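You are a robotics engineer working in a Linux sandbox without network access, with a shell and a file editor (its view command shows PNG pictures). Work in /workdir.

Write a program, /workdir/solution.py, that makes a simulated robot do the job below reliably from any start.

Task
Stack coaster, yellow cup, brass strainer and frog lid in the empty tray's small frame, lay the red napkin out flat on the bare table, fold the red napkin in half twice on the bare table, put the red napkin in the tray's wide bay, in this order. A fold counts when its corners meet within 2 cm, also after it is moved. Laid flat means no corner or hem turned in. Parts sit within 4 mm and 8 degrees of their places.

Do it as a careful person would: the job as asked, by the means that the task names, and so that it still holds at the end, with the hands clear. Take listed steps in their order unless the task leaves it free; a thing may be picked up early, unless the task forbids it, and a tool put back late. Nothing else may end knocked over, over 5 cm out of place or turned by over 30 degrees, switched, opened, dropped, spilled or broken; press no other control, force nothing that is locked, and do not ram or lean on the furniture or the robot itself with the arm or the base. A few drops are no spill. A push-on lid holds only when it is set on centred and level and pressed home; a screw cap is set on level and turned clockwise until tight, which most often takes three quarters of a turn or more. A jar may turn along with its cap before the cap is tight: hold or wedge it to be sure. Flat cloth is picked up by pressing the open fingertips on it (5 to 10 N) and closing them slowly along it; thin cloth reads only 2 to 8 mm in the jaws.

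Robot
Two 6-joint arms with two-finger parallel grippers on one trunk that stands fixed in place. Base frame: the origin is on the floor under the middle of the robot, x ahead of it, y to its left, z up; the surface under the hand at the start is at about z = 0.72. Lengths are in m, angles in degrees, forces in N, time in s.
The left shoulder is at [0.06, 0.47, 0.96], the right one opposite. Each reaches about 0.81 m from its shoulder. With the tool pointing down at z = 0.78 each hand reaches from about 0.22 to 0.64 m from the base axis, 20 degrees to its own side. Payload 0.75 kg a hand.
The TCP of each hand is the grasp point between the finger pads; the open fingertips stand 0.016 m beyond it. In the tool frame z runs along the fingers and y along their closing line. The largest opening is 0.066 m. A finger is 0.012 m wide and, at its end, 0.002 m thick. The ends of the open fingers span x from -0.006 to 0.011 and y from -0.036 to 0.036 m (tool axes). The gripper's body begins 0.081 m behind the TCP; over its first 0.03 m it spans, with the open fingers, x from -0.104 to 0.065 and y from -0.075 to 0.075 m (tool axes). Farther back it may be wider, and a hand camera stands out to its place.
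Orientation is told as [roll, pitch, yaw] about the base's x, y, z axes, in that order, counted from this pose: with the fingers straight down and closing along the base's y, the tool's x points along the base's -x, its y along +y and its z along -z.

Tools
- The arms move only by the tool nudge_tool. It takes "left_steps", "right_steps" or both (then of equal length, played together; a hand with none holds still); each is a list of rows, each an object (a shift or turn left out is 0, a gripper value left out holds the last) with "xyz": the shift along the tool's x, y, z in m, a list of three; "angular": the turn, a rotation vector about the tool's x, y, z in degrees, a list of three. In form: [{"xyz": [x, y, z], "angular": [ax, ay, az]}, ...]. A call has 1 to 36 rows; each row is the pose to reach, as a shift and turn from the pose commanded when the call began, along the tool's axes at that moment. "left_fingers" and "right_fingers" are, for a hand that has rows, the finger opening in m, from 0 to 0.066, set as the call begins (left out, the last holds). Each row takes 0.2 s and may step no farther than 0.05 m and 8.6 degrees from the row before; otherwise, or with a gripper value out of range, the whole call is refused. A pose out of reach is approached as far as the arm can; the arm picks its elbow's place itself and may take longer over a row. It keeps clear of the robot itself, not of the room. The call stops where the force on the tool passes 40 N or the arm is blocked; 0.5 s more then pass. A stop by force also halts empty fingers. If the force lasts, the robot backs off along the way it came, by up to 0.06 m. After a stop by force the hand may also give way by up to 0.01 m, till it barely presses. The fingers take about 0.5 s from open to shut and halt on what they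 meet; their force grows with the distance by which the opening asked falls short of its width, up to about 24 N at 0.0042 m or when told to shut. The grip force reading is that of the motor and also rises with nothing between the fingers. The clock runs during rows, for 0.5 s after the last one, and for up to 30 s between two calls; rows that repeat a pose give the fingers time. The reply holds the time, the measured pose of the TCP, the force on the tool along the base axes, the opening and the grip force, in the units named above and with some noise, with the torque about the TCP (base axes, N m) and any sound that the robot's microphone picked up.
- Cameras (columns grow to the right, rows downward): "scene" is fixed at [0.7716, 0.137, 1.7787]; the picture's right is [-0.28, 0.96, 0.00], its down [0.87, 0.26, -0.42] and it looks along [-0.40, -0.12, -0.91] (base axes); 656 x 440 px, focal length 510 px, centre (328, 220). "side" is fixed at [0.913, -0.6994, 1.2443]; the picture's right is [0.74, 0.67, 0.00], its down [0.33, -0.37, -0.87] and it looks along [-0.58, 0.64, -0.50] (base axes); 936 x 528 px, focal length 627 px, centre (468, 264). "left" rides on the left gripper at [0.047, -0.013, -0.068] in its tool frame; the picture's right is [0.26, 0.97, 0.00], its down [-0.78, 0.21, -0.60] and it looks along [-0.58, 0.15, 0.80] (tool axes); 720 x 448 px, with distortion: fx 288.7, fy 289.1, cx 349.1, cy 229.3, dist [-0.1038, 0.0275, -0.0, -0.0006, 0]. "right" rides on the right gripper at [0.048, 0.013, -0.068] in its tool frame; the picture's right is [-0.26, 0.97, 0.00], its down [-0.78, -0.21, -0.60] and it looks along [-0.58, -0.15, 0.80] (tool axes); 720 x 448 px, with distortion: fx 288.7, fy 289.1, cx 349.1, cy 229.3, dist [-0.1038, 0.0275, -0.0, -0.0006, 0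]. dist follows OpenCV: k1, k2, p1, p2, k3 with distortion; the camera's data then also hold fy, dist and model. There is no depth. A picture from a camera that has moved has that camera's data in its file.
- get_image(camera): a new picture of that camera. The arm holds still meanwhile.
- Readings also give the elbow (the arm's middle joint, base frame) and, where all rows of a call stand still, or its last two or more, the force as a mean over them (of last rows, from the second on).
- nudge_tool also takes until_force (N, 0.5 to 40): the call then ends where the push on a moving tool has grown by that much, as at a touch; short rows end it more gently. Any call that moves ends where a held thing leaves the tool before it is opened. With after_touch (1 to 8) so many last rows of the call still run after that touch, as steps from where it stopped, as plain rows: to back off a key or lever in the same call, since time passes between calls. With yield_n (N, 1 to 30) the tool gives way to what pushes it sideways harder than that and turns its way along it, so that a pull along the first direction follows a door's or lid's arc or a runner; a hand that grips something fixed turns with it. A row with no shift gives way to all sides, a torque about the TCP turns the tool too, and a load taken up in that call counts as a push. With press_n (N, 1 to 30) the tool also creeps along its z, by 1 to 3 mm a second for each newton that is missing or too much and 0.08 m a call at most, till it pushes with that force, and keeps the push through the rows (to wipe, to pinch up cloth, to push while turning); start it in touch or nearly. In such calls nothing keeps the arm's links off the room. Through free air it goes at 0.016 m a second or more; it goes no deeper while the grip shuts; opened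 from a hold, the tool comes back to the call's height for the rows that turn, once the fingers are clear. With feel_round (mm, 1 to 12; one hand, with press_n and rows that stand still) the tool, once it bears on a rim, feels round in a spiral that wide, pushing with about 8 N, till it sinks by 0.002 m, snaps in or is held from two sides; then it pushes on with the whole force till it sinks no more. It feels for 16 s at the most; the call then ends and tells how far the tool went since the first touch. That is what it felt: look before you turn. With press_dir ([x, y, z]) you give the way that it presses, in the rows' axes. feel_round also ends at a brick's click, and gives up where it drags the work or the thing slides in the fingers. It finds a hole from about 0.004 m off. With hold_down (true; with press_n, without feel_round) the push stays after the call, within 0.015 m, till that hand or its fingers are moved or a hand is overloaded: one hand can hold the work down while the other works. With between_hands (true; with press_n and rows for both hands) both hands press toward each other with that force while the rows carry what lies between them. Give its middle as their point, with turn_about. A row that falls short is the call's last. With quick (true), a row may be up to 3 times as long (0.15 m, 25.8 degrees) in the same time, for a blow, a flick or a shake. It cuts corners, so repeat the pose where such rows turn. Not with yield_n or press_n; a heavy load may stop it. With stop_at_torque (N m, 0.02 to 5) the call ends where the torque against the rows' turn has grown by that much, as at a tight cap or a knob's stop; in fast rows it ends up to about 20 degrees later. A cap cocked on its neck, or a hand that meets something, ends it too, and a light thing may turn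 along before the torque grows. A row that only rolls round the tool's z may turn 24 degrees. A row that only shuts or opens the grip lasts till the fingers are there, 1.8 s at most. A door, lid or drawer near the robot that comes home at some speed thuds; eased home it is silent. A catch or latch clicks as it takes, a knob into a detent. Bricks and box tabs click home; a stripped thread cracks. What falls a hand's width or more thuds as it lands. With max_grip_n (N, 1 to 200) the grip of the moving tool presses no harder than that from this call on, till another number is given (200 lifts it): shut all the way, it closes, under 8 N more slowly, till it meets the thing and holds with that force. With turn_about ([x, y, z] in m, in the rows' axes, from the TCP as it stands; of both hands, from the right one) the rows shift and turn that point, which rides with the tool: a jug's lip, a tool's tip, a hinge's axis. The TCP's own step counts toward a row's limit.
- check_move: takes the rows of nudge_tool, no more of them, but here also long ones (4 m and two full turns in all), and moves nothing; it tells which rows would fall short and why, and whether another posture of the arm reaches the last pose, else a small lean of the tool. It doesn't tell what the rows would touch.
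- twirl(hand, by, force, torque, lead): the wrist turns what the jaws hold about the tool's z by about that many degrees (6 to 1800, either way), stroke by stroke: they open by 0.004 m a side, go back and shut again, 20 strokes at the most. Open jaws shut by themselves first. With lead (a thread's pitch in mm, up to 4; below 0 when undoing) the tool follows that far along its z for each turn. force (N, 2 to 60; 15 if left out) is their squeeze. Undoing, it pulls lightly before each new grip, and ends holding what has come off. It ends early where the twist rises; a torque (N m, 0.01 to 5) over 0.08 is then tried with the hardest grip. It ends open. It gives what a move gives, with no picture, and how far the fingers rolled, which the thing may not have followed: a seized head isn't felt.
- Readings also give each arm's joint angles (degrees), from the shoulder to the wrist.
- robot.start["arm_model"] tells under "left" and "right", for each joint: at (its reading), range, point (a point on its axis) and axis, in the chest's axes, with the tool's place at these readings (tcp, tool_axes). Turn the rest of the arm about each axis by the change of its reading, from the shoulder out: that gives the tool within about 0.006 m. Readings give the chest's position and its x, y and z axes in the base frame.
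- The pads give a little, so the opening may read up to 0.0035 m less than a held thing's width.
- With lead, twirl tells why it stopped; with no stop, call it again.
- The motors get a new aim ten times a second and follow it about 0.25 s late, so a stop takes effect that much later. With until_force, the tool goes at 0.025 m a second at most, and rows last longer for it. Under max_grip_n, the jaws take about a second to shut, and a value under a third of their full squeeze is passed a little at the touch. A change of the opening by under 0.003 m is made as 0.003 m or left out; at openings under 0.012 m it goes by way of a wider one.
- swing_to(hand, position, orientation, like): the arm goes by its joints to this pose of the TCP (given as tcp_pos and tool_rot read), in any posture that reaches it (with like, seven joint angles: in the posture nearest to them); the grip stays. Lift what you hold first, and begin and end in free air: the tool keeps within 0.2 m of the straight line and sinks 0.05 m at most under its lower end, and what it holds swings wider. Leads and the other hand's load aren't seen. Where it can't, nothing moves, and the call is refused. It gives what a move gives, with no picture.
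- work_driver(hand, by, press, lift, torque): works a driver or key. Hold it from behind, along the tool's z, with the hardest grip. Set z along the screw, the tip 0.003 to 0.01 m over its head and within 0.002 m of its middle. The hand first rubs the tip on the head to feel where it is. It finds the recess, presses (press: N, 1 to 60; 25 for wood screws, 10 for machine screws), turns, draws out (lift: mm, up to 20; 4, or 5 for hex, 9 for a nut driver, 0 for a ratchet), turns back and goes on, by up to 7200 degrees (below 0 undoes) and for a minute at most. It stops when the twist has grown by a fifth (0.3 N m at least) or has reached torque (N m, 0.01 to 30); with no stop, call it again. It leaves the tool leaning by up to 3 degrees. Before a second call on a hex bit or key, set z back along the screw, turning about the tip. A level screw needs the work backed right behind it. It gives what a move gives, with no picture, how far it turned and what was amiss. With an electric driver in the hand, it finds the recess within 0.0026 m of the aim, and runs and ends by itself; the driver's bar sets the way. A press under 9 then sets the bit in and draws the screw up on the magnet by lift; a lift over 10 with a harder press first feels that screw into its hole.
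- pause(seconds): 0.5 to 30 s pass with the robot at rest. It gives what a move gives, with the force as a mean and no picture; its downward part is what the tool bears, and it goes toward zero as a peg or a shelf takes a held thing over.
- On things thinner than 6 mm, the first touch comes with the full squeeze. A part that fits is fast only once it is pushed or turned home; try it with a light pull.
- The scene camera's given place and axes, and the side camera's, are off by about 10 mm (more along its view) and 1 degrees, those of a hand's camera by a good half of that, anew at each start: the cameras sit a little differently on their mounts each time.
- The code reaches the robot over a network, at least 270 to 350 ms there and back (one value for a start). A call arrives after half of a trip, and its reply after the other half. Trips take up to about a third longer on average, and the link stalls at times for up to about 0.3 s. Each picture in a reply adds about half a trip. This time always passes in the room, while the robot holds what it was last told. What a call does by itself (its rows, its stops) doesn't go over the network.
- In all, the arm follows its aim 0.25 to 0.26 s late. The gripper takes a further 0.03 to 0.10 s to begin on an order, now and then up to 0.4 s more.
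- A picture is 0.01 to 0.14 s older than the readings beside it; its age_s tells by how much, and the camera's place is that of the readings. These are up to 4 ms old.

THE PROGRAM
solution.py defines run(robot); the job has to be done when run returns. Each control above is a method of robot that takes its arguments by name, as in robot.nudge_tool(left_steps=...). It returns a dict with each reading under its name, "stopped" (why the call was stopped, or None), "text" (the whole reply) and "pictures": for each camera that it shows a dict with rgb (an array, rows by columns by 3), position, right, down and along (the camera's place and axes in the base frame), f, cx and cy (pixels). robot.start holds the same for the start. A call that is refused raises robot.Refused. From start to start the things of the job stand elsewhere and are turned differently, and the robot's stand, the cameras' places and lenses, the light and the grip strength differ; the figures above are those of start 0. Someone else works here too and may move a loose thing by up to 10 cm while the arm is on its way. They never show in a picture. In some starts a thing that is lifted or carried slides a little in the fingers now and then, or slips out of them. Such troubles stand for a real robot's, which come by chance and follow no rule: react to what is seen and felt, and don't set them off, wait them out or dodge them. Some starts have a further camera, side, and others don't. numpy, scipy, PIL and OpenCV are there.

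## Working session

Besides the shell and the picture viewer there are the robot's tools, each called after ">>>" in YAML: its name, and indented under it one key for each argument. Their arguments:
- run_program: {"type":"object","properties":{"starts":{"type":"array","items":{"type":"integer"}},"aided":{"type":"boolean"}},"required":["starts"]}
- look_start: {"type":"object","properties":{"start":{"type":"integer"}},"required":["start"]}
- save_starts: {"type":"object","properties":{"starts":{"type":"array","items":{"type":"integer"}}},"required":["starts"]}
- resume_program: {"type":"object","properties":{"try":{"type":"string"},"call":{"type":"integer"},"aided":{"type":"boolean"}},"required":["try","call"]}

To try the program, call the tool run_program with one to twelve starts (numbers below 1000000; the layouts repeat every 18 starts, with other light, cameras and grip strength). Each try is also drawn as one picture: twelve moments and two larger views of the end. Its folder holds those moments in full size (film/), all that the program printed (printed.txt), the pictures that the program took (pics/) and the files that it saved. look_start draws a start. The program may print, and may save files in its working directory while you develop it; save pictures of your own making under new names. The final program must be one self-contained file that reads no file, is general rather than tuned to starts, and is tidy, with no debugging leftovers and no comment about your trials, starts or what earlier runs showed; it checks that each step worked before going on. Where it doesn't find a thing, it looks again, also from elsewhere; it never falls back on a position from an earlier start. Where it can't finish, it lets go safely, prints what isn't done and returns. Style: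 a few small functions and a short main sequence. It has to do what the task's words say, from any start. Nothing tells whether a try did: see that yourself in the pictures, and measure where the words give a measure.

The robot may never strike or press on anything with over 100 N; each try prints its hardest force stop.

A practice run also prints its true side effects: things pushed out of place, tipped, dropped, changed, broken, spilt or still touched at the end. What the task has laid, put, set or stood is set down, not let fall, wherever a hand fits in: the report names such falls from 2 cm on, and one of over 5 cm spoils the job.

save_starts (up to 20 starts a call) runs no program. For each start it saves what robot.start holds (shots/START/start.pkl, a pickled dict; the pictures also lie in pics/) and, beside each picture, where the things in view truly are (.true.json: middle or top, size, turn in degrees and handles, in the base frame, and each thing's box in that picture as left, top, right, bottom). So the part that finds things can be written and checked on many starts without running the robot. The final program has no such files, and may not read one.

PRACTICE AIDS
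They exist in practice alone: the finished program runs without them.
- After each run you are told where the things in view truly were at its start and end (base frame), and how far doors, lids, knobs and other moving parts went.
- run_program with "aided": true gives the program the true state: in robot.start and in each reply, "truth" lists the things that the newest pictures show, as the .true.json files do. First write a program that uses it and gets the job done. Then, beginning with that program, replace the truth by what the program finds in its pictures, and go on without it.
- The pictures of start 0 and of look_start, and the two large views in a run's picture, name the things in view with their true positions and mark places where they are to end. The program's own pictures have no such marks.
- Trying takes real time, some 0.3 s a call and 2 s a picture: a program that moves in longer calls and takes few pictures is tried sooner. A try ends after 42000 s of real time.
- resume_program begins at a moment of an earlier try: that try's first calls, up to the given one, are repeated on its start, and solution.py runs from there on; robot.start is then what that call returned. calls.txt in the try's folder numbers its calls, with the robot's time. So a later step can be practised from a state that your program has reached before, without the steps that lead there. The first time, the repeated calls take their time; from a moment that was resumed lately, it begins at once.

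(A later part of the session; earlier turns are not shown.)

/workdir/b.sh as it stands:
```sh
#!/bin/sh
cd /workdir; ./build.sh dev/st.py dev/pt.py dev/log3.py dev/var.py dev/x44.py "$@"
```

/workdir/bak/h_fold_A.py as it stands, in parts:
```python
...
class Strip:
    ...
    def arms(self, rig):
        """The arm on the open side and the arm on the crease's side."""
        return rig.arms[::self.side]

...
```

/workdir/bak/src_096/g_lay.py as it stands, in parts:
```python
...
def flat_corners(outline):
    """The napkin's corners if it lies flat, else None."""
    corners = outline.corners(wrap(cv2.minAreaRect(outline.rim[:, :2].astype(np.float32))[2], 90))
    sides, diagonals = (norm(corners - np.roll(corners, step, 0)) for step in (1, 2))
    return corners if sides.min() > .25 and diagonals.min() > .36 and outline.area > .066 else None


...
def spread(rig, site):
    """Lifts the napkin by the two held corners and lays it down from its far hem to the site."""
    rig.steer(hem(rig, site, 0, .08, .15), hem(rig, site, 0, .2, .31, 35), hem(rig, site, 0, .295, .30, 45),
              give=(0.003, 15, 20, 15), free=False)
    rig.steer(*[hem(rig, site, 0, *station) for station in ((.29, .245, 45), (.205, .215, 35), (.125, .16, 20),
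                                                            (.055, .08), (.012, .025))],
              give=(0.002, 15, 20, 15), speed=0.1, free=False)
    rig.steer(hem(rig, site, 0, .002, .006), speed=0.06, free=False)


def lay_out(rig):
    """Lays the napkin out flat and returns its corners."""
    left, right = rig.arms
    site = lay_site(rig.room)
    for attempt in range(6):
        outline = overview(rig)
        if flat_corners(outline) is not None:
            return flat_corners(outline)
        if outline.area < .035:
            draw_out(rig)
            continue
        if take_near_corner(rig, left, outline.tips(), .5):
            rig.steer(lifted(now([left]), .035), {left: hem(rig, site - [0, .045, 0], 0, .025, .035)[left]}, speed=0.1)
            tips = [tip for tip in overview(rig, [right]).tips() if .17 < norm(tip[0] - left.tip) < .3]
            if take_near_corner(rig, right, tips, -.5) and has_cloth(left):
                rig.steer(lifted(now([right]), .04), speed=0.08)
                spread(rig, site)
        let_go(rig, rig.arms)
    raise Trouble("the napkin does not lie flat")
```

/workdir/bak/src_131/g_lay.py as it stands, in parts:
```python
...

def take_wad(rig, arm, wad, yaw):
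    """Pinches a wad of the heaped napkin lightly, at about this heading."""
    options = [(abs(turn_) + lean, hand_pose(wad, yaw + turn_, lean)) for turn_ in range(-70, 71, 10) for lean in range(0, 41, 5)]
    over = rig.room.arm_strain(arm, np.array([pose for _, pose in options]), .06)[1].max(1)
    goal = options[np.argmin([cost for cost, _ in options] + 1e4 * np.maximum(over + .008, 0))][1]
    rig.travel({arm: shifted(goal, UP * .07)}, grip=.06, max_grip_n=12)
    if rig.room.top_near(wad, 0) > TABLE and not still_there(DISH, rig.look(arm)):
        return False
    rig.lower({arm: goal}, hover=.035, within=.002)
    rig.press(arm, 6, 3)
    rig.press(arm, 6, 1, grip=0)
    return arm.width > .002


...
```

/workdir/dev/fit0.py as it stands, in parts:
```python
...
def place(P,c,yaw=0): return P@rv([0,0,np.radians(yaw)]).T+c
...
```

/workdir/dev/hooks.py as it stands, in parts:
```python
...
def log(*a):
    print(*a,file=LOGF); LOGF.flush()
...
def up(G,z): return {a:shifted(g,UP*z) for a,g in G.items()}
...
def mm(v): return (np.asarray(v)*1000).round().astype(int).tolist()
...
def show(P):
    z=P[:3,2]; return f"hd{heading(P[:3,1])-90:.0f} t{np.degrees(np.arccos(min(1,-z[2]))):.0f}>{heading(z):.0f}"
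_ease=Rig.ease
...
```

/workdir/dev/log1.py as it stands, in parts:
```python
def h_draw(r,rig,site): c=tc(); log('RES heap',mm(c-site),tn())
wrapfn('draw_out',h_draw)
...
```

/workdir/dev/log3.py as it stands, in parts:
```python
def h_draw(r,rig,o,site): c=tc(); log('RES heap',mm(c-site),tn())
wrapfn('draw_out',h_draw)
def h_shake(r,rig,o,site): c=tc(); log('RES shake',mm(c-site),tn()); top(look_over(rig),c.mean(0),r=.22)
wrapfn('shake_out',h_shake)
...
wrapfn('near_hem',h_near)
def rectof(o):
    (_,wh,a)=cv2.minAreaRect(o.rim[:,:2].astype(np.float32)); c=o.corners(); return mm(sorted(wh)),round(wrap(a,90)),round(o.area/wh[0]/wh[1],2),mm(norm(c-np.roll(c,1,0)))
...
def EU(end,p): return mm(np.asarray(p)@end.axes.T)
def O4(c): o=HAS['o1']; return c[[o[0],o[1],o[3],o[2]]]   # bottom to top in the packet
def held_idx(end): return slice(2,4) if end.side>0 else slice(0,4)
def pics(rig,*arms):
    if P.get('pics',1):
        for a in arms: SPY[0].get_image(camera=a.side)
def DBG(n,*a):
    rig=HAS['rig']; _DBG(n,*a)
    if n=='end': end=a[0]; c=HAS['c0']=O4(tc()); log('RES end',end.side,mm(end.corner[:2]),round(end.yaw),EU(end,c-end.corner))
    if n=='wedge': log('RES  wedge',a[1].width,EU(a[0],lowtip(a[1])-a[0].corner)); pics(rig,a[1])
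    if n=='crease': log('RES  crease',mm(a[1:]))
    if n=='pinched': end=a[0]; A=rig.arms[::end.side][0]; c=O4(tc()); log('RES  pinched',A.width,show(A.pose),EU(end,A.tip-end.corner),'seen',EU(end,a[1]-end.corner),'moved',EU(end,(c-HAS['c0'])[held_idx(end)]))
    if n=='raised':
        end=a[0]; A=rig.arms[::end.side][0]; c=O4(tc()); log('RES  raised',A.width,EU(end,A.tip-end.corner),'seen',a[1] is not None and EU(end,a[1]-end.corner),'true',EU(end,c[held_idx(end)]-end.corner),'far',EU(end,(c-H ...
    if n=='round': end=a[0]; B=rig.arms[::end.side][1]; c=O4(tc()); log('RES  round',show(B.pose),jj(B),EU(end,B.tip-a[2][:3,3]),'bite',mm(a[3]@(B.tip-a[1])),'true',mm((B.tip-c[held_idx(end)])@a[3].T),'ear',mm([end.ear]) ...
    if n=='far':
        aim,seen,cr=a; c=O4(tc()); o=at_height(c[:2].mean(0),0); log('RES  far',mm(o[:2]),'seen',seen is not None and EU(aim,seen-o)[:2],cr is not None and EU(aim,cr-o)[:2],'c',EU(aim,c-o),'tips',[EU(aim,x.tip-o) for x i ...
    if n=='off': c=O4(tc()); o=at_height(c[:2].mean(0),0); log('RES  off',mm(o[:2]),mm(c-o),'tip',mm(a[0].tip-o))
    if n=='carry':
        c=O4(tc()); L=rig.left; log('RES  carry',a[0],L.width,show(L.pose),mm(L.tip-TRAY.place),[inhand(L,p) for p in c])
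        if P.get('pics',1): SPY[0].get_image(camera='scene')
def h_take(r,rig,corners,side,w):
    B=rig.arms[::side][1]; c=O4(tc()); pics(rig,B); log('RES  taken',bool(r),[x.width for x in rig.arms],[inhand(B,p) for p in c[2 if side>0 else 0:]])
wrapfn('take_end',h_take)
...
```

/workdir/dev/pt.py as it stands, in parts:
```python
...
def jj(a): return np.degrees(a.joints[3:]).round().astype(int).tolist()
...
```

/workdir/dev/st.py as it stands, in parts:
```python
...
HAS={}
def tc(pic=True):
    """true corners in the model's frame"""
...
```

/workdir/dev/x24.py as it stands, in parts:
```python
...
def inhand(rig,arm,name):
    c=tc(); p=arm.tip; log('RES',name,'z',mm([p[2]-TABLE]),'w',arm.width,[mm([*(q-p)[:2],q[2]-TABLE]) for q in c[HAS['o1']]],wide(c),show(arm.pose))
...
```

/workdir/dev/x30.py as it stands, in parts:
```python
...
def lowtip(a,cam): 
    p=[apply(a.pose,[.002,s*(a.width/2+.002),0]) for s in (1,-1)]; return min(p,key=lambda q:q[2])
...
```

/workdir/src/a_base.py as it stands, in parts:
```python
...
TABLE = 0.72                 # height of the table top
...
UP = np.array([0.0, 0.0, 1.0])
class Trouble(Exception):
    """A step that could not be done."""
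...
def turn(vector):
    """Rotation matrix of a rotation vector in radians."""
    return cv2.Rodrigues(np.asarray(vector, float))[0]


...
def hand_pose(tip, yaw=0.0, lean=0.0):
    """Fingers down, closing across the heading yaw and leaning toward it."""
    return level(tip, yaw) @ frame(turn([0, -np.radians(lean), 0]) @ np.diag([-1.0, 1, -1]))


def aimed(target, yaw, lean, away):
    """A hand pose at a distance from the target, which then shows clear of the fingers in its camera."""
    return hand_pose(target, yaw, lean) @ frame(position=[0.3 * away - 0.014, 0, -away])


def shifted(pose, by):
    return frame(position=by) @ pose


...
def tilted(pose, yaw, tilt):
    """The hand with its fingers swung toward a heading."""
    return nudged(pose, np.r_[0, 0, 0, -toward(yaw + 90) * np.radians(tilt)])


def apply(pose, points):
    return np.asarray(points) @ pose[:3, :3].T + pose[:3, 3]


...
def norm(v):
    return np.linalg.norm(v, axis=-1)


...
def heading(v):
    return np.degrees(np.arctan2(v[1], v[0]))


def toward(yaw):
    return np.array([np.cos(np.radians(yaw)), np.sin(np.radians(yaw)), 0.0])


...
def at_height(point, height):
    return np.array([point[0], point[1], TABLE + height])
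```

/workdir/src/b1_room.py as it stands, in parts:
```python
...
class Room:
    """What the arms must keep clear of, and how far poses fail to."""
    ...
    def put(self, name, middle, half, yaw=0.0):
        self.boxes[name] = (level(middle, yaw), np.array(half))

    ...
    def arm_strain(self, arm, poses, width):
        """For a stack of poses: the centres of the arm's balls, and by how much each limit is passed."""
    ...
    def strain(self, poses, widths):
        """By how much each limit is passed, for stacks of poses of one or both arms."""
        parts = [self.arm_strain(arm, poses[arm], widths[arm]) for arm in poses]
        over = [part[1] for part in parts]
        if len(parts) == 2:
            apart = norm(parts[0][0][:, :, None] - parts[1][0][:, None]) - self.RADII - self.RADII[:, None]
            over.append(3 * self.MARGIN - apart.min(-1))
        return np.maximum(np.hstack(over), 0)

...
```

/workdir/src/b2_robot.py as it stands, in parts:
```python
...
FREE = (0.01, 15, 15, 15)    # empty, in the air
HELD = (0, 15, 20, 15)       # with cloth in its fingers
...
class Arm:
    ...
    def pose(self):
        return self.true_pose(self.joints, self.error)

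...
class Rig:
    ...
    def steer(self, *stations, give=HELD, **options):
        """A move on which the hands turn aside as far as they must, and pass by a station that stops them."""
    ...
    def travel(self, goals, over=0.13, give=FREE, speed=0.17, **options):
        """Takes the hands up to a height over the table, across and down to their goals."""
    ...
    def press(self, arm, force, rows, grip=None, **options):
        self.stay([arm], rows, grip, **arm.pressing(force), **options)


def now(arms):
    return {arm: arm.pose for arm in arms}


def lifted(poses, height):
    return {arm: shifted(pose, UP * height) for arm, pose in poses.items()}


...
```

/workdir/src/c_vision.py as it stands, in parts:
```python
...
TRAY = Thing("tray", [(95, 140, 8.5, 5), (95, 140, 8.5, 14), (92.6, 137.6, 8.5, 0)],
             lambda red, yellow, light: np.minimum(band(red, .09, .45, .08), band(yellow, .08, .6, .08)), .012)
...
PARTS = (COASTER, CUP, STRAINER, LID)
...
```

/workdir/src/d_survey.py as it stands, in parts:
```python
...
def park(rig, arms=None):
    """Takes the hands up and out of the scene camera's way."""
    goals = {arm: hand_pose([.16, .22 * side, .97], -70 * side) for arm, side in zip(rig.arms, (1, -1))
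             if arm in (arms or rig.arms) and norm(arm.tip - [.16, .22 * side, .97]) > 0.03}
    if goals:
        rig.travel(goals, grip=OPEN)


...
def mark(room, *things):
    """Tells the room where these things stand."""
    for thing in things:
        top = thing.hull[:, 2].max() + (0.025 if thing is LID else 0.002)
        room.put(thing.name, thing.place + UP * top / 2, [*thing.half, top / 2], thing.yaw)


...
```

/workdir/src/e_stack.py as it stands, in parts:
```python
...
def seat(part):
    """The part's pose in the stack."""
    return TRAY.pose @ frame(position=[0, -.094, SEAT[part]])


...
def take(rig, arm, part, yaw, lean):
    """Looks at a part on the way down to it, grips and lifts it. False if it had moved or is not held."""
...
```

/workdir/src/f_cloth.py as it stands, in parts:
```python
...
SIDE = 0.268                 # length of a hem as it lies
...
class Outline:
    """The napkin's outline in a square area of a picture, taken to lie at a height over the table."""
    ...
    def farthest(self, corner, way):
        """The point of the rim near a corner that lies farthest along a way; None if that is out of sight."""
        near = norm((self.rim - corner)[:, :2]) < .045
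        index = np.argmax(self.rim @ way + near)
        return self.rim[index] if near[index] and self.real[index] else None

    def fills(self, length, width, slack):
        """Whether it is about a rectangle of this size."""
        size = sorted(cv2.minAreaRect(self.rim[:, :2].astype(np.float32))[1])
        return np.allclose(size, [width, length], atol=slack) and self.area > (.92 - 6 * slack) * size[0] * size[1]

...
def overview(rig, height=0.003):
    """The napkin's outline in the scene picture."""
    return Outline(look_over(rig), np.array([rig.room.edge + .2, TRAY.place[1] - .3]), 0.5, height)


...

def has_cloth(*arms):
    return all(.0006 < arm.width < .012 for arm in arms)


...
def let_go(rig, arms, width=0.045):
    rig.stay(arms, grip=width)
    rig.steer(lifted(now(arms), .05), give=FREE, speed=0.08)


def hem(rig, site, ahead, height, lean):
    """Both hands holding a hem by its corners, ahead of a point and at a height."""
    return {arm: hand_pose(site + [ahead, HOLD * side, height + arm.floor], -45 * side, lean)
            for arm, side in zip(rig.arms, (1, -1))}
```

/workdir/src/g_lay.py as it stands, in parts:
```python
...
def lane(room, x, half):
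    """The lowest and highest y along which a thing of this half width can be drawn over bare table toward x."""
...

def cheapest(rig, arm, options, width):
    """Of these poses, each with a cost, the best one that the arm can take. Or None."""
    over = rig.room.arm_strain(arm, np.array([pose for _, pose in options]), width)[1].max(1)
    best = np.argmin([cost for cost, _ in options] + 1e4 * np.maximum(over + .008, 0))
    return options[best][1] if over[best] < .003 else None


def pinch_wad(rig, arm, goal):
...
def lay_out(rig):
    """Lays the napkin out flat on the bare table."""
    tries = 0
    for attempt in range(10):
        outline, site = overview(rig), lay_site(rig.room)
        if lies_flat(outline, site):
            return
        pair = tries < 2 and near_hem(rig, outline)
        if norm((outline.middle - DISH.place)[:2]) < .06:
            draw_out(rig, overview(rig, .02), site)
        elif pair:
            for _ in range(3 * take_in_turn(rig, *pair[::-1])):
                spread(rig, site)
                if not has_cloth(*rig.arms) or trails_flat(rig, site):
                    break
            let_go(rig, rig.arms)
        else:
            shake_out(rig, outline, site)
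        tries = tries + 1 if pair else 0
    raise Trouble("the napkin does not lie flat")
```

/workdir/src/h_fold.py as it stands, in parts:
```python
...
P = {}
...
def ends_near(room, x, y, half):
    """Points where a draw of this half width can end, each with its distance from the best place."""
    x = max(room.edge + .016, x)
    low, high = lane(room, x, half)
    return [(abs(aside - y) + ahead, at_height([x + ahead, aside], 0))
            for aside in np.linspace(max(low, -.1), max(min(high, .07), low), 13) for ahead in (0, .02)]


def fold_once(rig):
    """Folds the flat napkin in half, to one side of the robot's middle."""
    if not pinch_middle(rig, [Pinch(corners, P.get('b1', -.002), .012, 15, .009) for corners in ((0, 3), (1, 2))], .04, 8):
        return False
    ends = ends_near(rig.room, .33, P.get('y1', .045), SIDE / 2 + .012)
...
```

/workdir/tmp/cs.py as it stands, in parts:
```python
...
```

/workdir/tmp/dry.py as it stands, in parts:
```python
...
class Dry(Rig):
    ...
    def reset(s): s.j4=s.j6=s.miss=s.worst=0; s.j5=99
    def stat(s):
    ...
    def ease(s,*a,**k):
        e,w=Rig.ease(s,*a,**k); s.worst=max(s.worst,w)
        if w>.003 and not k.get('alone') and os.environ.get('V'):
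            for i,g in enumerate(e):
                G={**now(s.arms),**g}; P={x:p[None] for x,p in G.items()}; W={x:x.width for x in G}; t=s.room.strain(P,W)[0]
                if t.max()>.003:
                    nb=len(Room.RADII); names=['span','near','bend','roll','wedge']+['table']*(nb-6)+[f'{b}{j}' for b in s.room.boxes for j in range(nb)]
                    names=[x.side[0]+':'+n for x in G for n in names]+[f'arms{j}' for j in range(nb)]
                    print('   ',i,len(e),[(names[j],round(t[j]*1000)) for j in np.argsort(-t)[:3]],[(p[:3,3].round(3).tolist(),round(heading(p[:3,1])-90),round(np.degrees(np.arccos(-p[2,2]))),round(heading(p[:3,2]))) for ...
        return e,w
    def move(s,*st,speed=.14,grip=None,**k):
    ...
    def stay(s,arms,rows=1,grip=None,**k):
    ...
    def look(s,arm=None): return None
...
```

```bash
cd /workdir; grep -h ^RES runs/200_*/dev.txt | cut -c1-260; python3 tmp/cs.py 200 18 4 "side|left"
```

```text
RES Q dict(pr=3,tM=45,along=.026,stop='c1')
RES P {'pr': 3, 'tM': 45, 'along': 0.026, 'stop': 'c1'}
RES  overview 0.0182 [140, 143] -2 0.91 [130, 133, 136, 140] (0.26, 0.746)
RES end -1 [451, 25] -95 [[-4, 12, 1], [-8, 2, 2], [1, 9, 3], [7, 4, 3]]
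RES  crease [-13, 137]
RES  wedge 0.0443 [1, 136, 2]
RES  wedge 0.0272 [1, 127, 2]
RES  wedge 0.0158 [0, 123, 2]
RES  wedge 0.0032 [-3, 117, 5]
RES  T pinched [0.0551, 0.0032] hd-19 t45>-111 [-53, 31, 54] [-3, 113, 7] [[-1, 8, 1], [-4, -4, 1], [4, 4, 3], [11, -1, 3]] 15
RES  T up [0.0551, 0.0025] hd-19 t45>-111 [-53, 31, 54] [3, 102, 47] [[0, 3, 1], [-3, -8, 1], [6, 0, 3], [14, -4, 3]] 16
RES  T before [0.0551, 0.0025] hd-20 t57>-110 [-18, 66, 5] [1, 101, 49] [[0, 3, 1], [-2, -9, 1], [6, 0, 3], [14, -4, 3]] 16
RES  T in [0.0551, 0.0025] hd-19 t57>-110 [24, 69, 3] [1, 101, 50] [[1, 4, 1], [-2, -8, 1], [6, 0, 2], [15, -4, 3]] 16
RES  T half [0.0549, 0.0025] hd-20 t57>-110 [24, 47, 2] [-5, 109, 41] [[3, 1, 1], [0, -10, 10], [6, 1, 10], [14, -2, 9]] 15
RES  T traced [0.0547, 0.0025] hd-19 t57>-110 [24, 19, 3] [-1, 114, 24] [[11, -3, 16], [3, -6, 23], [9, 4, 18], [15, 1, 15]] 15
RES  T M off [0.0547, 0.0256] hd-19 t57>-110 [24, 19, 3] [24, 133, 51] [[11, -3, 16], [4, -6, 23], [9, 4, 18], [16, 1, 15]] 15
RES  T shut [0.0031, 0.0256] hd-20 t56>-110 [29, 20, 11] [26, 134, 52] [[15, 0, 25], [9, -5, 32], [14, 8, 29], [18, 4, 26]] 14
RES  carry taken 0.0031 hd-20 t56>-110 [43, -429, 14] [[-16, 3, -23], [-18, 1, -33], [-7, -1, -25], [-12, -1, -20]]
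RES STOW 3D 16 xy 16 [[1, 0, 1], [7, 6, 4], [-6, 2, 3], [-3, -7, 7]] box [-93, -588] [76, -422] (0.27, 0.745)
RES Trouble stop
```

View /workdir/tmp/v.png

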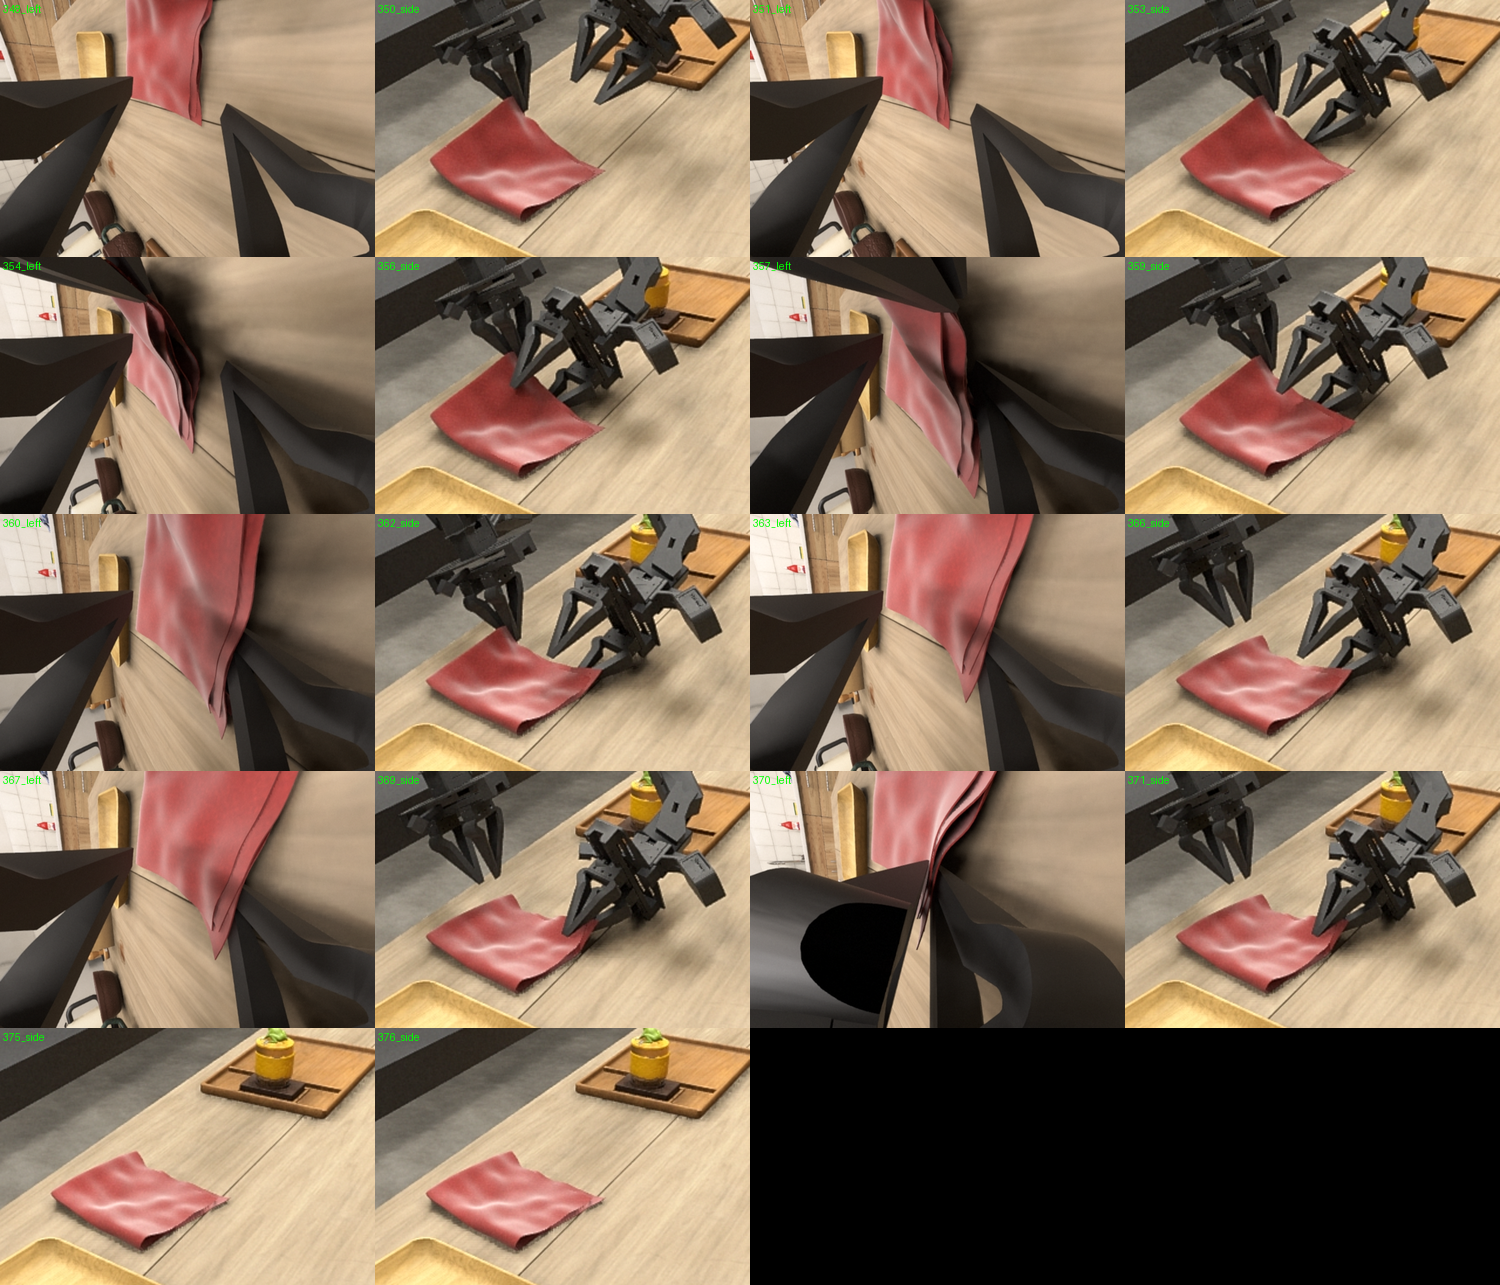

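```bash
cd /workdir
cp -r src bak/src_200 && python3 - <<'E'
s=open('bak/src_166/g_lay.py').read()
s=s.replace('''def take_wad(rig, arm, wad, yaw):
    """Pinches a wad of the heaped napkin lightly, at about this heading."""
    options = [(abs(turn_) + lean, hand_pose(wad, yaw + turn_, lean)) for turn_ in range(-70, 71, 10) for lean in range(0, 41, 5)]
    over = rig.room.arm_strain(arm, np.array([pose for _, pose in options]), .06)[1].max(1)
    goal = options[np.argmin([cost for cost, _ in options] + 1e4 * np.maximum(over + .008, 0))][1]
''','''def take_wad(rig, arm, wad, yaw):
    """Pinches a wad of the heaped napkin lightly, at about this heading."""
    goal = cheapest(rig, arm, [(abs(turn_) + lean, hand_pose(wad, yaw + turn_, lean))
                               for turn_ in range(-70, 71, 10) for lean in range(0, 41, 5)], .06)
''')
s=s.replace("hem(rig, site, 0, .08, .15)","hem(rig, site, .08, .15)").replace("hem(rig, site, 0, ","hem(rig, site, ")
s=s.replace("            return flat_corners(outline)","            return").replace('"""Lays the napkin out flat and returns its corners."""','"""Lays the napkin out flat on the bare table."""')
open('src/g_lay.py','w').write(s)
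s=open('src/f_cloth.py').read()
s=s.replace("def hem(rig, site, ahead, height, lean):","def hem(rig, site, ahead, height, lean=10):")
s=s.replace('''def has_cloth(''','''def cheapest(rig, arm, options, width):
    """Of these poses, each with a cost, the best one that the arm can take."""
    over = rig.room.arm_strain(arm, np.array([pose for _, pose in options]), width)[1].max(1)
    return options[np.argmin([cost for cost, _ in options] + 1e4 * np.maximum(over + .008, 0))][1]


def has_cloth(''')
s=s.replace('''    def fills(''','''    def squared(self, corner, ways):
        """Where the two outermost edges near a corner would meet, given the ways out across them; None if hidden."""
        tip = self.farthest(corner, ways.sum(0))
        if tip is None:
            return None
        beyond = (self.rim[self.real & (norm(self.rim - tip) < .03)] - tip) @ ways.T
        return at_height(tip + beyond.max(0) @ ways, 0)

    def fills(''')
open('src/f_cloth.py','w').write(s)
E
cat > src/h_turn.py <<'E'


# ---------------------------------------------------------------- the second fold, and stowing
# One hand lifts an end of the folded napkin a little by its crease. The other one passes a finger under the raised
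# hem and along it to the open corner. So it takes all layers there by their faces, flat and in line.

# Stations of that finger's tip, in the axes of the end.
SLIDE = [(-.025, .065, .03), (-.012, .065, .01), (.024, .065, .004), (.025, .042, .003), (.025, .02, .003)]
# Stations of the end that is turned over: distance from the other end, height, and share of the turn.
ARC = [(.21, .11, .3), (.175, .13, .42), (.139, .138, .5), (.09, .133, .61), (.057, .117, .69), (.03, .092, .78),
       (.012, .055, .89), (.005, .028, 1)]


class End:
    """The right (side 1) or left end of the folded napkin. Its axes run into the cloth, to the crease and up."""

    def __init__(self, corner, yaw, side):
        self.corner, self.yaw, self.side = at_height(corner, 0), yaw, side
        self.axes = np.array([toward(yaw), toward(yaw + 90 * side), UP])

    def at(self, *offset):
        return self.corner + np.array(offset) @ self.axes

    def sight(self, view):
        """Puts the open corner where a picture shows it. False if it does not."""
        corner = Outline(view, self.corner, .08, .006).squared(self.corner, -self.axes[:2])
        DBG('sight', self, corner)
        self.corner = self.corner if corner is None else corner
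        return corner is not None

    def crease_hand(self, tip, share):
        """The hand that holds the crease, after a share of the turn."""
        return tilted(hand_pose(tip, self.yaw + 190 + 160 * share), self.yaw - 125 - 25 * share, 30 + 10 * share)

    def corner_hand(self, tip, tilt, lean):
        """The hand that holds the open corner, tilted into the cloth and leaning away from the crease."""
        return tilted(hand_pose(tip, self.yaw - 90 * self.side, lean), self.yaw, tilt)


def standing(pose, width, point):
    """The tilted hand, opened to a width, with the middle of its lower fingertip just over a point."""
    edge = apply(pose, [[x, -np.sign(pose[2, 1]) * (width / 2 + .002), 0] for x in (-.006, .011)])
    return shifted(pose, point - np.r_[edge.mean(0)[:2], edge[:, 2].min()])


def pinch_crease(rig, arm, end, guess, depth):
    """Presses one fingertip on the table beside the crease's end, and shuts the hand as that wedges under it."""
    rig.travel({arm: aimed(guess, end.yaw + 180, 20, .09)}, grip=.045, max_grip_n=200)
    crease = Outline(rig.look(arm), guess, .07, .006).squared(guess, end.axes[:2] * [[-1], [1]])
    if crease is None:
        return False
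    DBG('crease', end, crease)
    goal = cheapest(rig, arm, [(lean - 3 * tilt, standing(tilted(hand_pose(crease, end.yaw + 180, lean), end.yaw - 90 * end.side, tilt),
                                                          .045, crease + [P.get('along', .022), .008, .002] @ end.axes))
                               for lean in range(5, 46, 5) for tilt in range(15, 41, 5)], .045)
    rig.steer({arm: shifted(goal, UP * .03)})
    rig.lower({arm: goal}, hover=.012, within=.003)
    rig.move({arm: shifted(goal, -end.axes[1] * depth)}, speed=0.04, free=False)
    for width in (.045, .027, .016, 0):
        rig.press(arm, 3, 3, grip=width)
    end.ear = (arm.tip - crease) @ end.axes[0]
    DBG('pinched', end, arm)
    return has_cloth(arm)


def take_corner(rig, arm, lifter, end):
    """Raises the pinched crease, slides a finger in to the open corner and shuts the hand there."""
    def raised(height):
        return {lifter: shifted(pinch, [0, -height ** 2 / .22, height] @ end.axes)}

    pinch, heights = lifter.pose, P.get('H', [.055, .055, .055, .045, .025])
    rig.steer(raised(.03), raised(heights[0]), speed=0.05)
    if not (end.sight(rig.look(arm)) and has_cloth(lifter)):
        return False
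    ways = [[{arm: standing(end.corner_hand(end.corner, tilt, lean * end.side), arm.width, end.at(*offset))} | raised(height)
             for offset, height in zip(SLIDE, heights)] for tilt in (57, 53, 49, 45) for lean in (15, 0, -15)]
    way = min(ways, key=lambda way: max(rig.ease(way, (0, 0, 0, 0))[1], .002))
    for part in (way[:2], way[2:3], way[3:]):
        rig.steer(*part, give=(.001, 5, 10, 10), speed=0.05)
        DBG('slide', end, arm)
    finger = arm.pose[:3, 1] * -np.sign(arm.pose[2, 1]) * arm.width / 2
    end.bite, end.span = end.axes @ (arm.tip + finger - end.corner), (pinch[:3, 3] - arm.tip) @ end.axes[1]
    rig.steer({arm: shifted(arm.pose, .6 * finger)}, give=FREE, grip=0, speed=0.03)
    return has_cloth(arm, lifter)


def take_end(rig, corners, side, depth):
    """Takes an end of the folded napkin in both hands. Returns it, or None."""
    lifter, taker = rig.arms[::side]
    crease, corner = corners[[1, 2] if side > 0 else [0, 3]]
    end = End(corner, heading(side * np.array([1, -1, -1, 1]) @ corners), side)
    DBG('end', end)
    rig.travel({taker: end.corner_hand(end.at(-.03, -.01, .085), 30, 0)}, grip=.06, max_grip_n=200)
    return end if pinch_crease(rig, lifter, end, crease, depth) and take_corner(rig, taker, lifter, end) else None


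def turn_over(rig, end, other):
    """Draws the strip along by its held end, turns that over like a page and lays it on the other end."""
    def hands(short, height, share):
        hem, ear = far.at(-short, end.bite[1] + P.get('dv', 0), height), [np.cos(np.pi * share), 0, -np.sin(np.pi * share)] @ far.axes
        return {rig.left: far.crease_hand(hem + far.axes[1] * (end.span + P.get('span', -.008)) + ear * end.ear - far.axes[0] * .008 * share, share),
                rig.right: far.corner_hand(hem + ear * end.bite[0], 60 - 60 * share, 20)}

    x = other[0]
    far = End([x, max(lane(rig.room, x - SIDE / 2, .01)[0] + SIDE / 2, min(.01 + (x - .47) / 2, TRAY.place[1] - .25))], 90, 1)
    rig.steer(hands(min(far.corner[1] - rig.right.tip[1] + .03, .24), .05, .12), hands(*ARC[0]), give=(.002, 15, 20, 15), speed=0.07)
    for way in (ARC[1:5], ARC[5:7], ARC[7:]):
        lower = End(far.corner, -90, -1)
        lower.sight(rig.look(rig.right))
        far.corner = lower.corner
        rig.steer(*[hands(*station) for station in way], give=(.002, 15, 20, 15), speed=0.06)
        DBG('far', far)
    rig.stay([rig.left], grip=.024)
    rig.steer({rig.left: shifted(rig.left.pose, [-.025, .01, .04])}, give=FREE, speed=0.06)
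    smooth_off(rig, rig.right, far.axes[0])


def smooth_off(rig, arm, way):
    """Lets go of a corner that stands up between the fingers, and wipes it down along a way."""
    DBG('off', arm)
    rig.stay([arm], grip=P.get('op', .018))
    DBG('off', arm)
    rig.steer({arm: shifted(arm.pose, way * P.get('wipe', .04) + UP * .004)}, give=(.002, 15, 20, 15), speed=0.04)
    DBG('off', arm)
    rig.steer(lifted(now([arm]), .07), give=FREE)


def fold_again(rig):
    """Folds the strip in half."""
    corners = overview(rig).corners()
    end = take_end(rig, corners, 1, P.get('deep2', .008))
    if not end:
        return False
    turn_over(rig, end, corners[3])
    return overview(rig).fills(.145, .14, .018)


def fold_napkin(rig):
    """Lays the napkin out and folds it twice; begins anew if a fold does not come out."""
    for attempt in range(P.get('tries', 3)):
        lay_out(rig)
        if fold_once(rig) and fold_again(rig):
            return
        let_go(rig, rig.arms)
    raise Trouble("the corners do not meet")


def stow(rig):
    """Lifts the folded napkin by its open corner and lays it down along the diagonal of the tray's wide bay."""
    def hand(back, height, yaw, lean):
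        return {rig.left: TRAY.pose @ hand_pose(P.get('tip', [.032, -.006, 0]) + toward(135) * back + UP * height, yaw, lean)}

    end = take_end(rig, overview(rig).corners(), -1, P.get('deep3', .015))
    if not end:
        raise Trouble("cannot pick up the folded napkin")
    rig.stay([rig.right], grip=.025)
    rig.steer({rig.right: shifted(rig.right.pose, [-.02, -.02, .04])}, give=FREE)
    park(rig, [rig.right])
    rig.steer(*[{rig.left: tilted(hand_pose(end.at(along, along, height), end.yaw + turn_, lean), end.yaw - 45, tilt)}
                for along, height, turn_, lean, tilt in ((.035, .07, 60, 5, 40), (.06, .13, 45, 20, 15), (.1, .2, 45, 30, 0))], speed=0.08)
    DBG('carry', 'up')
    rig.travel(hand(.17, .3, -135, 30), over=.3, give=HELD, speed=0.12)
    for way in P.get('bay', [[(.19, .2, -135, 30)], [(.185, .16, -135, 30), (.15, .135, -135, 30), (.09, .1, -125, 25)], [(.035, .055, -110, 20), (0, .028, -100, 15)]]):
        rig.steer(*[hand(*station) for station in way], give=(.002, 15, 20, 15), speed=0.07)
        DBG('carry', 'lay')
    smooth_off(rig, rig.left, toward(TRAY.yaw - 15))
    if not overview(rig).fills(.145, .14, .02):
        raise Trouble("the napkin has come unfolded")


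def DBG(*a):
    pass
E
python3 - <<'E'
s=open('dev/log3.py').read()
a=s.index("def h_shake"); b=s.index("def rectof")
s=s[:a]+s[b:]
s=s.replace("def h_draw(r,rig,o,site)","def h_draw(r,rig,site)")
a=s.index("    if n=='wedge'"); b=s.index("    if n=='off'")
s=s[:a]+'''    if n=='crease': log('RES  crease',EU(a[0],a[1]-a[0].corner)[:2])
    if n=='pinched': end,A=a; c=O4(tc()); log('RES  pinched',A.width,show(A.pose),EU(end,A.tip-end.corner),'moved',EU(end,(c-HAS['c0'])[held_idx(end)]))
    if n=='sight': end,s=a; c=O4(tc(False)); log('RES  sight',s is not None and (EU(end,s-end.corner)[:2],[EU(end,p-s) for p in c if norm(p-s)<.05]))
    if n=='slide': end,B=a; c=O4(tc()); log('RES  slide',show(B.pose),jj(B),EU(end,lowtip(B)-end.corner),EU(end,c[held_idx(end)]-end.corner)); pics(rig,B)
    if n=='far':
        far=a[0]; c=O4(tc()); o=far.corner; log('RES  far',mm(o[:2]),'c',EU(far,c-o),'tips',[EU(far,x.tip-o) for x in rig.arms],[show(x.pose) for x in rig.arms],[x.width for x in rig.arms])
'''+s[b:]
s=s.replace("[inhand(B,p) for p in c[2 if side>0 else 0:]])","[inhand(B,p) for p in c[2 if side>0 else 0:]],r and mm([*r.bite[:2],r.span,r.ear]))")
open('dev/log3.py','w').write(s)
E
cat > tmp/dry3.py <<'E'
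import sys,os; sys.path.insert(0,'tmp')
import lib
from dry import *
class FO:
    def __init__(s,*a): pass
    def squared(s,p,w): return at_height(p,0)
def show(P):
    z=P[:3,2]; return f'hd{heading(P[:3,1])-90:.0f} t{np.degrees(np.arccos(min(1,-z[2]))):.0f}>{heading(z):.0f}'
CUR={}; OUT=[]
def dbg(n,*a):
    if n in('pinched','slide','far','carry'): OUT.append((a[0] if n=='carry' else n)[:3]+' '+CUR['r'].stat()+(str([show(x.pose) for x in CUR['r'].arms]) if os.environ.get('S') else ' '+show(a[1].pose) if n=='pinched' or n=='slide' and not OUT[-1].startswith('sli') else ''))
lib.Outline=FO; lib.DBG=dbg
def rect(x0,x1,y0,y1): return np.array([[x0,y1,TABLE],[x0,y0,TABLE],[x1,y0,TABLE],[x1,y1,TABLE]])
lib.P.update(eval(os.environ.get('P','{}')))
for n in map(int,sys.argv[1:] or range(18)):
    r=CUR['r']=Dry(n); OUT.clear()
    for p in PARTS: p.put(seat(p)); mark(r.room,p)
    try:
        park(r); r.reset(); e=min(ends_near(r.room,lib.P.get('x1',.33),lib.P.get('y1',.045),SIDE/2+.012),key=lambda t:t[0])[1]; c=rect(e[0],e[0]+.138,e[1]-.138,e[1]+.138); OUT.append(str(e[:2]))
        end=take_end(r,c,1,.008); turn_over(r,end,c[3]); OUT.append('off '+r.stat()); y=r.right.tip[1]-.012; park(r); OUT.append('\n    y%.3f'%y); r.reset()
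        class O:
            corners=lambda:rect(e[0],e[0]+.138,y-.138,y); fills=lambda *a:True
        lib.overview=lambda *a:O; stow(r); OUT.append('off '+r.stat())
    except Trouble as e: OUT.append(str(e)+r.stat())
    print(n,' | '.join(o if os.environ.get('S') else __import__('re').sub(r' \d+/-?\d+/\d+','',o) for o in OUT))
E
./b.sh; python3 tmp/dry3.py; S=1 python3 tmp/dry3.py 5
```

```text
2051 solution.py
0 [0.33  0.027] | pin hd-90 t36>-17 | sli S49 hd0 t57>90 | sli | sli | far | far | far | off | 
    y0.004 | pin hd-270 t35>9 | sli S53 hd-0 t58>-108 | sli | sli | up | lay | lay | lay | off
1 [0.33  0.024] | pin hd-90 t36>-17 | sli S48 hd0 t50>109 | sli | sli | far | far | far S4 | off | 
    y0.003 | pin hd-270 t35>9 | sli S52 hd-0 t58>-108 | sli | sli | up | lay | lay | lay | off
2 [0.373 0.046] | pin hd-90 t40>-8 | sli S33 hd0 t57>90 | sli | sli | far | far | far | off | 
    y0.026 | pin hd-270 t40>8 | sli S36 hd-0 t57>-90 | sli | sli | up | lay | lay | lay | off
3 [0.33  0.045] | pin hd-90 t35>-9 | sli S51 hd4 t39>109 | sli | sli | far | far | far S5 | off | 
    y0.032 | pin hd-270 t35>9 | sli S54 hd-0 t58>-108 | sli | sli | up | lay | lay | lay | off
4 [0.33  0.024] | pin hd-90 t36>-17 | sli S48 hd0 t57>90 | sli | sli | far | far | far S4 | off | 
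    y0.004 | pin hd-270 t35>9 | sli S52 hd-0 t58>-108 | sli | sli | up | lay | lay | lay | off
5 [0.33  0.043] | pin hd-90 t35>-9 | sli S51 hd0 t53>90 | sli | sli | far | far | far S4 | off | 
    y0.004 | pin hd-270 t35>9 | sli S53 hd-0 t58>-108 | sli | sli | up | lay | lay | lay | off
6 [0.33  0.024] | pin hd-90 t36>-17 | sli S48 hd0 t53>90 | sli | sli | far | far | far S4 | off | 
    y0.004 | pin hd-270 t35>9 | sli S53 hd-0 t58>-108 | sli | sli | up | lay | lay | lay | off
7 [0.33  0.025] | pin hd-90 t36>-17 | sli S48 hd0 t53>90 | sli | sli | far | far | far S5 | off | 
    y0.003 | pin hd-270 t35>9 | sli S52 hd-0 t58>-108 | sli | sli | up | lay | lay | lay | off
8 [0.33  0.025] | pin hd-90 t36>-17 | sli S48 hd0 t57>90 | sli | sli | far | far | far S4 | off | 
    y0.004 | pin hd-270 t35>9 | sli S53 hd-0 t58>-108 | sli | sli | up | lay | lay | lay | off
9 [ 0.33  -0.073] | pin hd-90 t51>-47 | sli S29 hd0 t53>90 | sli | sli | far S7 | far | no clear way for the arms0/99/0 S9
10 [ 0.33  -0.075] | pin hd-90 t51>-47 | sli S28 hd1 t57>107 | sli | sli | far S7 | far S3 | no clear way for the arms0/99/0 S8
11 [0.33  0.088] | pin hd-90 t35>-9 | sli S54 hd-9 t43>99 | sli | sli | far | far | far | off | 
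    y0.081 | pin hd-270 t35>9 | sli S52 hd-0 t58>-108 | sli | sli | up | lay | lay | lay | off
12 [0.373 0.066] | pin hd-90 t40>-8 | sli S35 hd0 t53>90 | sli | sli | far | far | far | off | 
    y0.060 | pin hd-270 t40>8 | sli S35 hd-0 t58>-108 | sli | sli | up | lay | lay | lay | off
13 [0.33  0.058] | pin hd-90 t35>-9 | sli S52 hd4 t38>108 | sli | sli | far | far | no clear way for the arms0/99/0 S9
14 [0.33  0.045] | pin hd-90 t35>-9 | sli S51 hd4 t38>108 | sli | sli | far | far | far S5 | off | 
    y0.030 | pin hd-270 t35>9 | sli S53 hd-0 t58>-108 | sli | sli | up | lay | lay | lay | off
15 [0.33  0.046] | pin hd-90 t35>-9 | sli S51 hd-10 t52>83 | sli | sli | far | far S3 | no clear way for the arms0/99/0 S9
16 [ 0.33  -0.026] | pin hd-90 t42>-39 | sli S38 hd0 t57>90 | sli | sli | far | far | far S5 | off | 
    y0.004 | pin hd-270 t35>9 | sli S53 hd-0 t58>-108 | sli | sli | up | lay | lay | lay | off
17 [0.33  0.047] | pin hd-90 t35>-9 | sli S51 hd0 t57>90 | sli | sli | far | far | far S4 | off | 
    y0.004 | pin hd-270 t35>9 | sli S53 hd-0 t58>-108 | sli | sli | up | lay | lay | lay | off
5 [0.33  0.043] | pin 42/45/39['hd-90 t35>-9', 'hd0 t30>90'] | sli 93/41/49 S51['hd-90 t35>-9', 'hd0 t53>90'] | sli 94/41/47['hd-90 t35>-9', 'hd0 t53>90'] | sli 92/41/43['hd-90 t35>-9', 'hd0 t53>90'] | far 99/18/106['hd29 t37>-54', 'hd-0 t24>52'] | far 47/18/162['hd63 t33>-25', 'hd10 t17>39'] | far 41/18/164 S4['hd68 t34>-42', 'hd8 t8>12'] | off 40/18/163 | 
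    y0.004 | pin 54/32/51['hd-0 t30>-90', 'hd-270 t35>9'] | sli 77/39/25 S53['hd-0 t58>-108', 'hd-270 t35>9'] | sli 76/42/22['hd0 t58>-108', 'hd-270 t35>9'] | sli 74/40/17['hd-0 t58>-108', 'hd-270 t35>9'] | up 69/40/24['hd-45 t30>-45', 'hd70 t0>77'] | lay 31/52/162['hd-134 t29>-138', 'hd70 t0>77'] | lay 18/65/162['hd-125 t25>-125', 'hd70 t0>77'] | lay 24/41/145['hd-100 t15>-100', 'hd70 t0>77'] | off 22/42/117
```

```bash
cd /workdir && sed -i 's/e,w=Rig.ease(s,\*a,\*\*k); s.worst=max(s.worst,w)/e,w=Rig.ease(s,*a,**k)\n        if not any(a[1]): return e,w\n        s.worst=max(s.worst,w)/' tmp/dry.py; V=1 python3 tmp/dry3.py 9 13 15 | cut -c1-300
```

```text
    6 7 [('l:span', 7), ('l:wedge', 1), ('r:lid29', 0)] [([0.354, -0.226, 0.815], -44, 64, -49), ([0.451, -0.225, 0.809], 0, 45, 64)]
    0 3 [('arms6', 7), ('l:roll', 1), ('arms4', 1)] [([0.355, -0.066, 0.762], 61, 38, -45), ([0.451, -0.065, 0.76], 15, 14, -3)]
    1 3 [('arms6', 8), ('l:roll', 1), ('arms11', 1)] [([0.356, -0.064, 0.755], 58, 38, -44), ([0.451, -0.063, 0.754], 17, 15, 0)]
    2 3 [('arms6', 9), ('l:roll', 1), ('arms11', 1)] [([0.356, -0.063, 0.748], 56, 38, -43), ([0.451, -0.062, 0.748], 18, 15, 5)]
9 [ 0.33  -0.073] | pin hd-90 t51>-47 | sli hd0 t53>90 | sli | sli | far S7 | far | no clear way for the arms0/99/0 S9
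    2 3 [('arms6', 9), ('l:roll', 4), ('arms11', 2)] [([0.358, 0.024, 0.748], 52, 33, -34), ([0.452, 0.024, 0.748], 17, 18, 30)]
13 [0.33  0.058] | pin hd-90 t35>-9 | sli hd4 t38>108 | sli | sli | far | far | no clear way for the arms0/99/0 S9
    1 4 [('arms6', 3), ('l:roll', 1), ('arms2', 1)] [([0.358, -0.025, 0.799], 54, 39, -41), ([0.452, -0.023, 0.796], 12, 14, 11)]
    0 3 [('arms6', 3), ('l:wedge', 1), ('arms4', 1)] [([0.358, -0.009, 0.762], 64, 34, -41), ([0.452, -0.008, 0.76], 9, 10, 24)]
    1 3 [('arms6', 6), ('l:roll', 4), ('arms4', 1)] [([0.357, -0.007, 0.756], 62, 34, -40), ([0.453, -0.007, 0.753], 14, 12, 15)]
    2 3 [('arms6', 9), ('l:roll', 1), ('arms11', 1)] [([0.358, -0.006, 0.749], 56, 34, -38), ([0.452, -0.004, 0.747], 18, 15, 21)]
15 [0.33  0.046] | pin hd-90 t35>-9 | sli hd-10 t52>83 | sli | sli | far | far S3 | no clear way for the arms0/99/0 S9
```

```bash
cd /workdir && sed -i 's/over.append(3 \* self.MARGIN - apart.min(-1))/over.append((3 * self.MARGIN - apart.min(-1)) \/ 2)/' src/b1_room.py && cat > tmp/k6.py <<'E'
import sys,os; sys.path.insert(0,'tmp')
from dry import *
r=Dry(5); L,R=r.arms
for x,y,h in ((.45,0.01,.028),(.45,.07,.028),(.43,.01,.028)):
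  out=[]
  for hd,dr,t in product((30,45,60),(-40,-55,-70),(30,40,50)):
    a=tilted(hand_pose(at_height([x-.088,y],h),hd),dr,t); ba,oa=r.room.arm_strain(L,a[None],.003)
    if oa.max()>0: continue
    best=[]
    for rh,le,tl in product((-15,0,15),(5,15,25),(0,15)):
        b=tilted(hand_pose(at_height([x,y],h),rh,le),90,tl); bb,ob=r.room.arm_strain(R,b[None],.003)
        if ob.max()>0: continue
        best.append((round((norm(ba[0][:,None]-bb[0][None])-Room.RADII-Room.RADII[:,None]).min()*1000),rh,le,tl))
    out.append((hd,dr,t,sorted(best)[::-1][:4]))
  print(x,y)
  for o in out: print('  ',o)
E
python3 tmp/k6.py
```

```text
0.45 0.01
   (30, -40, 30, [(24, 15, 5, 15), (18, -15, 5, 15), (17, 0, 5, 15), (11, 15, 15, 15)])
   (45, -40, 30, [(15, 0, 5, 15), (13, 15, 5, 15), (11, -15, 5, 15), (8, 0, 15, 15)])
   (60, -40, 30, [(17, 0, 5, 15), (9, -15, 5, 15), (5, -15, 15, 15), (4, 15, 5, 15)])
0.45 0.07
0.43 0.01
   (30, -40, 30, [(24, 15, 5, 15), (18, -15, 5, 15), (17, 0, 5, 15), (11, 15, 15, 15)])
   (45, -40, 30, [(15, 0, 5, 15), (13, 15, 5, 15), (11, -15, 5, 15), (8, 0, 15, 15)])
   (60, -40, 30, [(17, 0, 5, 15), (9, -15, 5, 15), (5, -15, 15, 15), (4, 15, 5, 15)])
```

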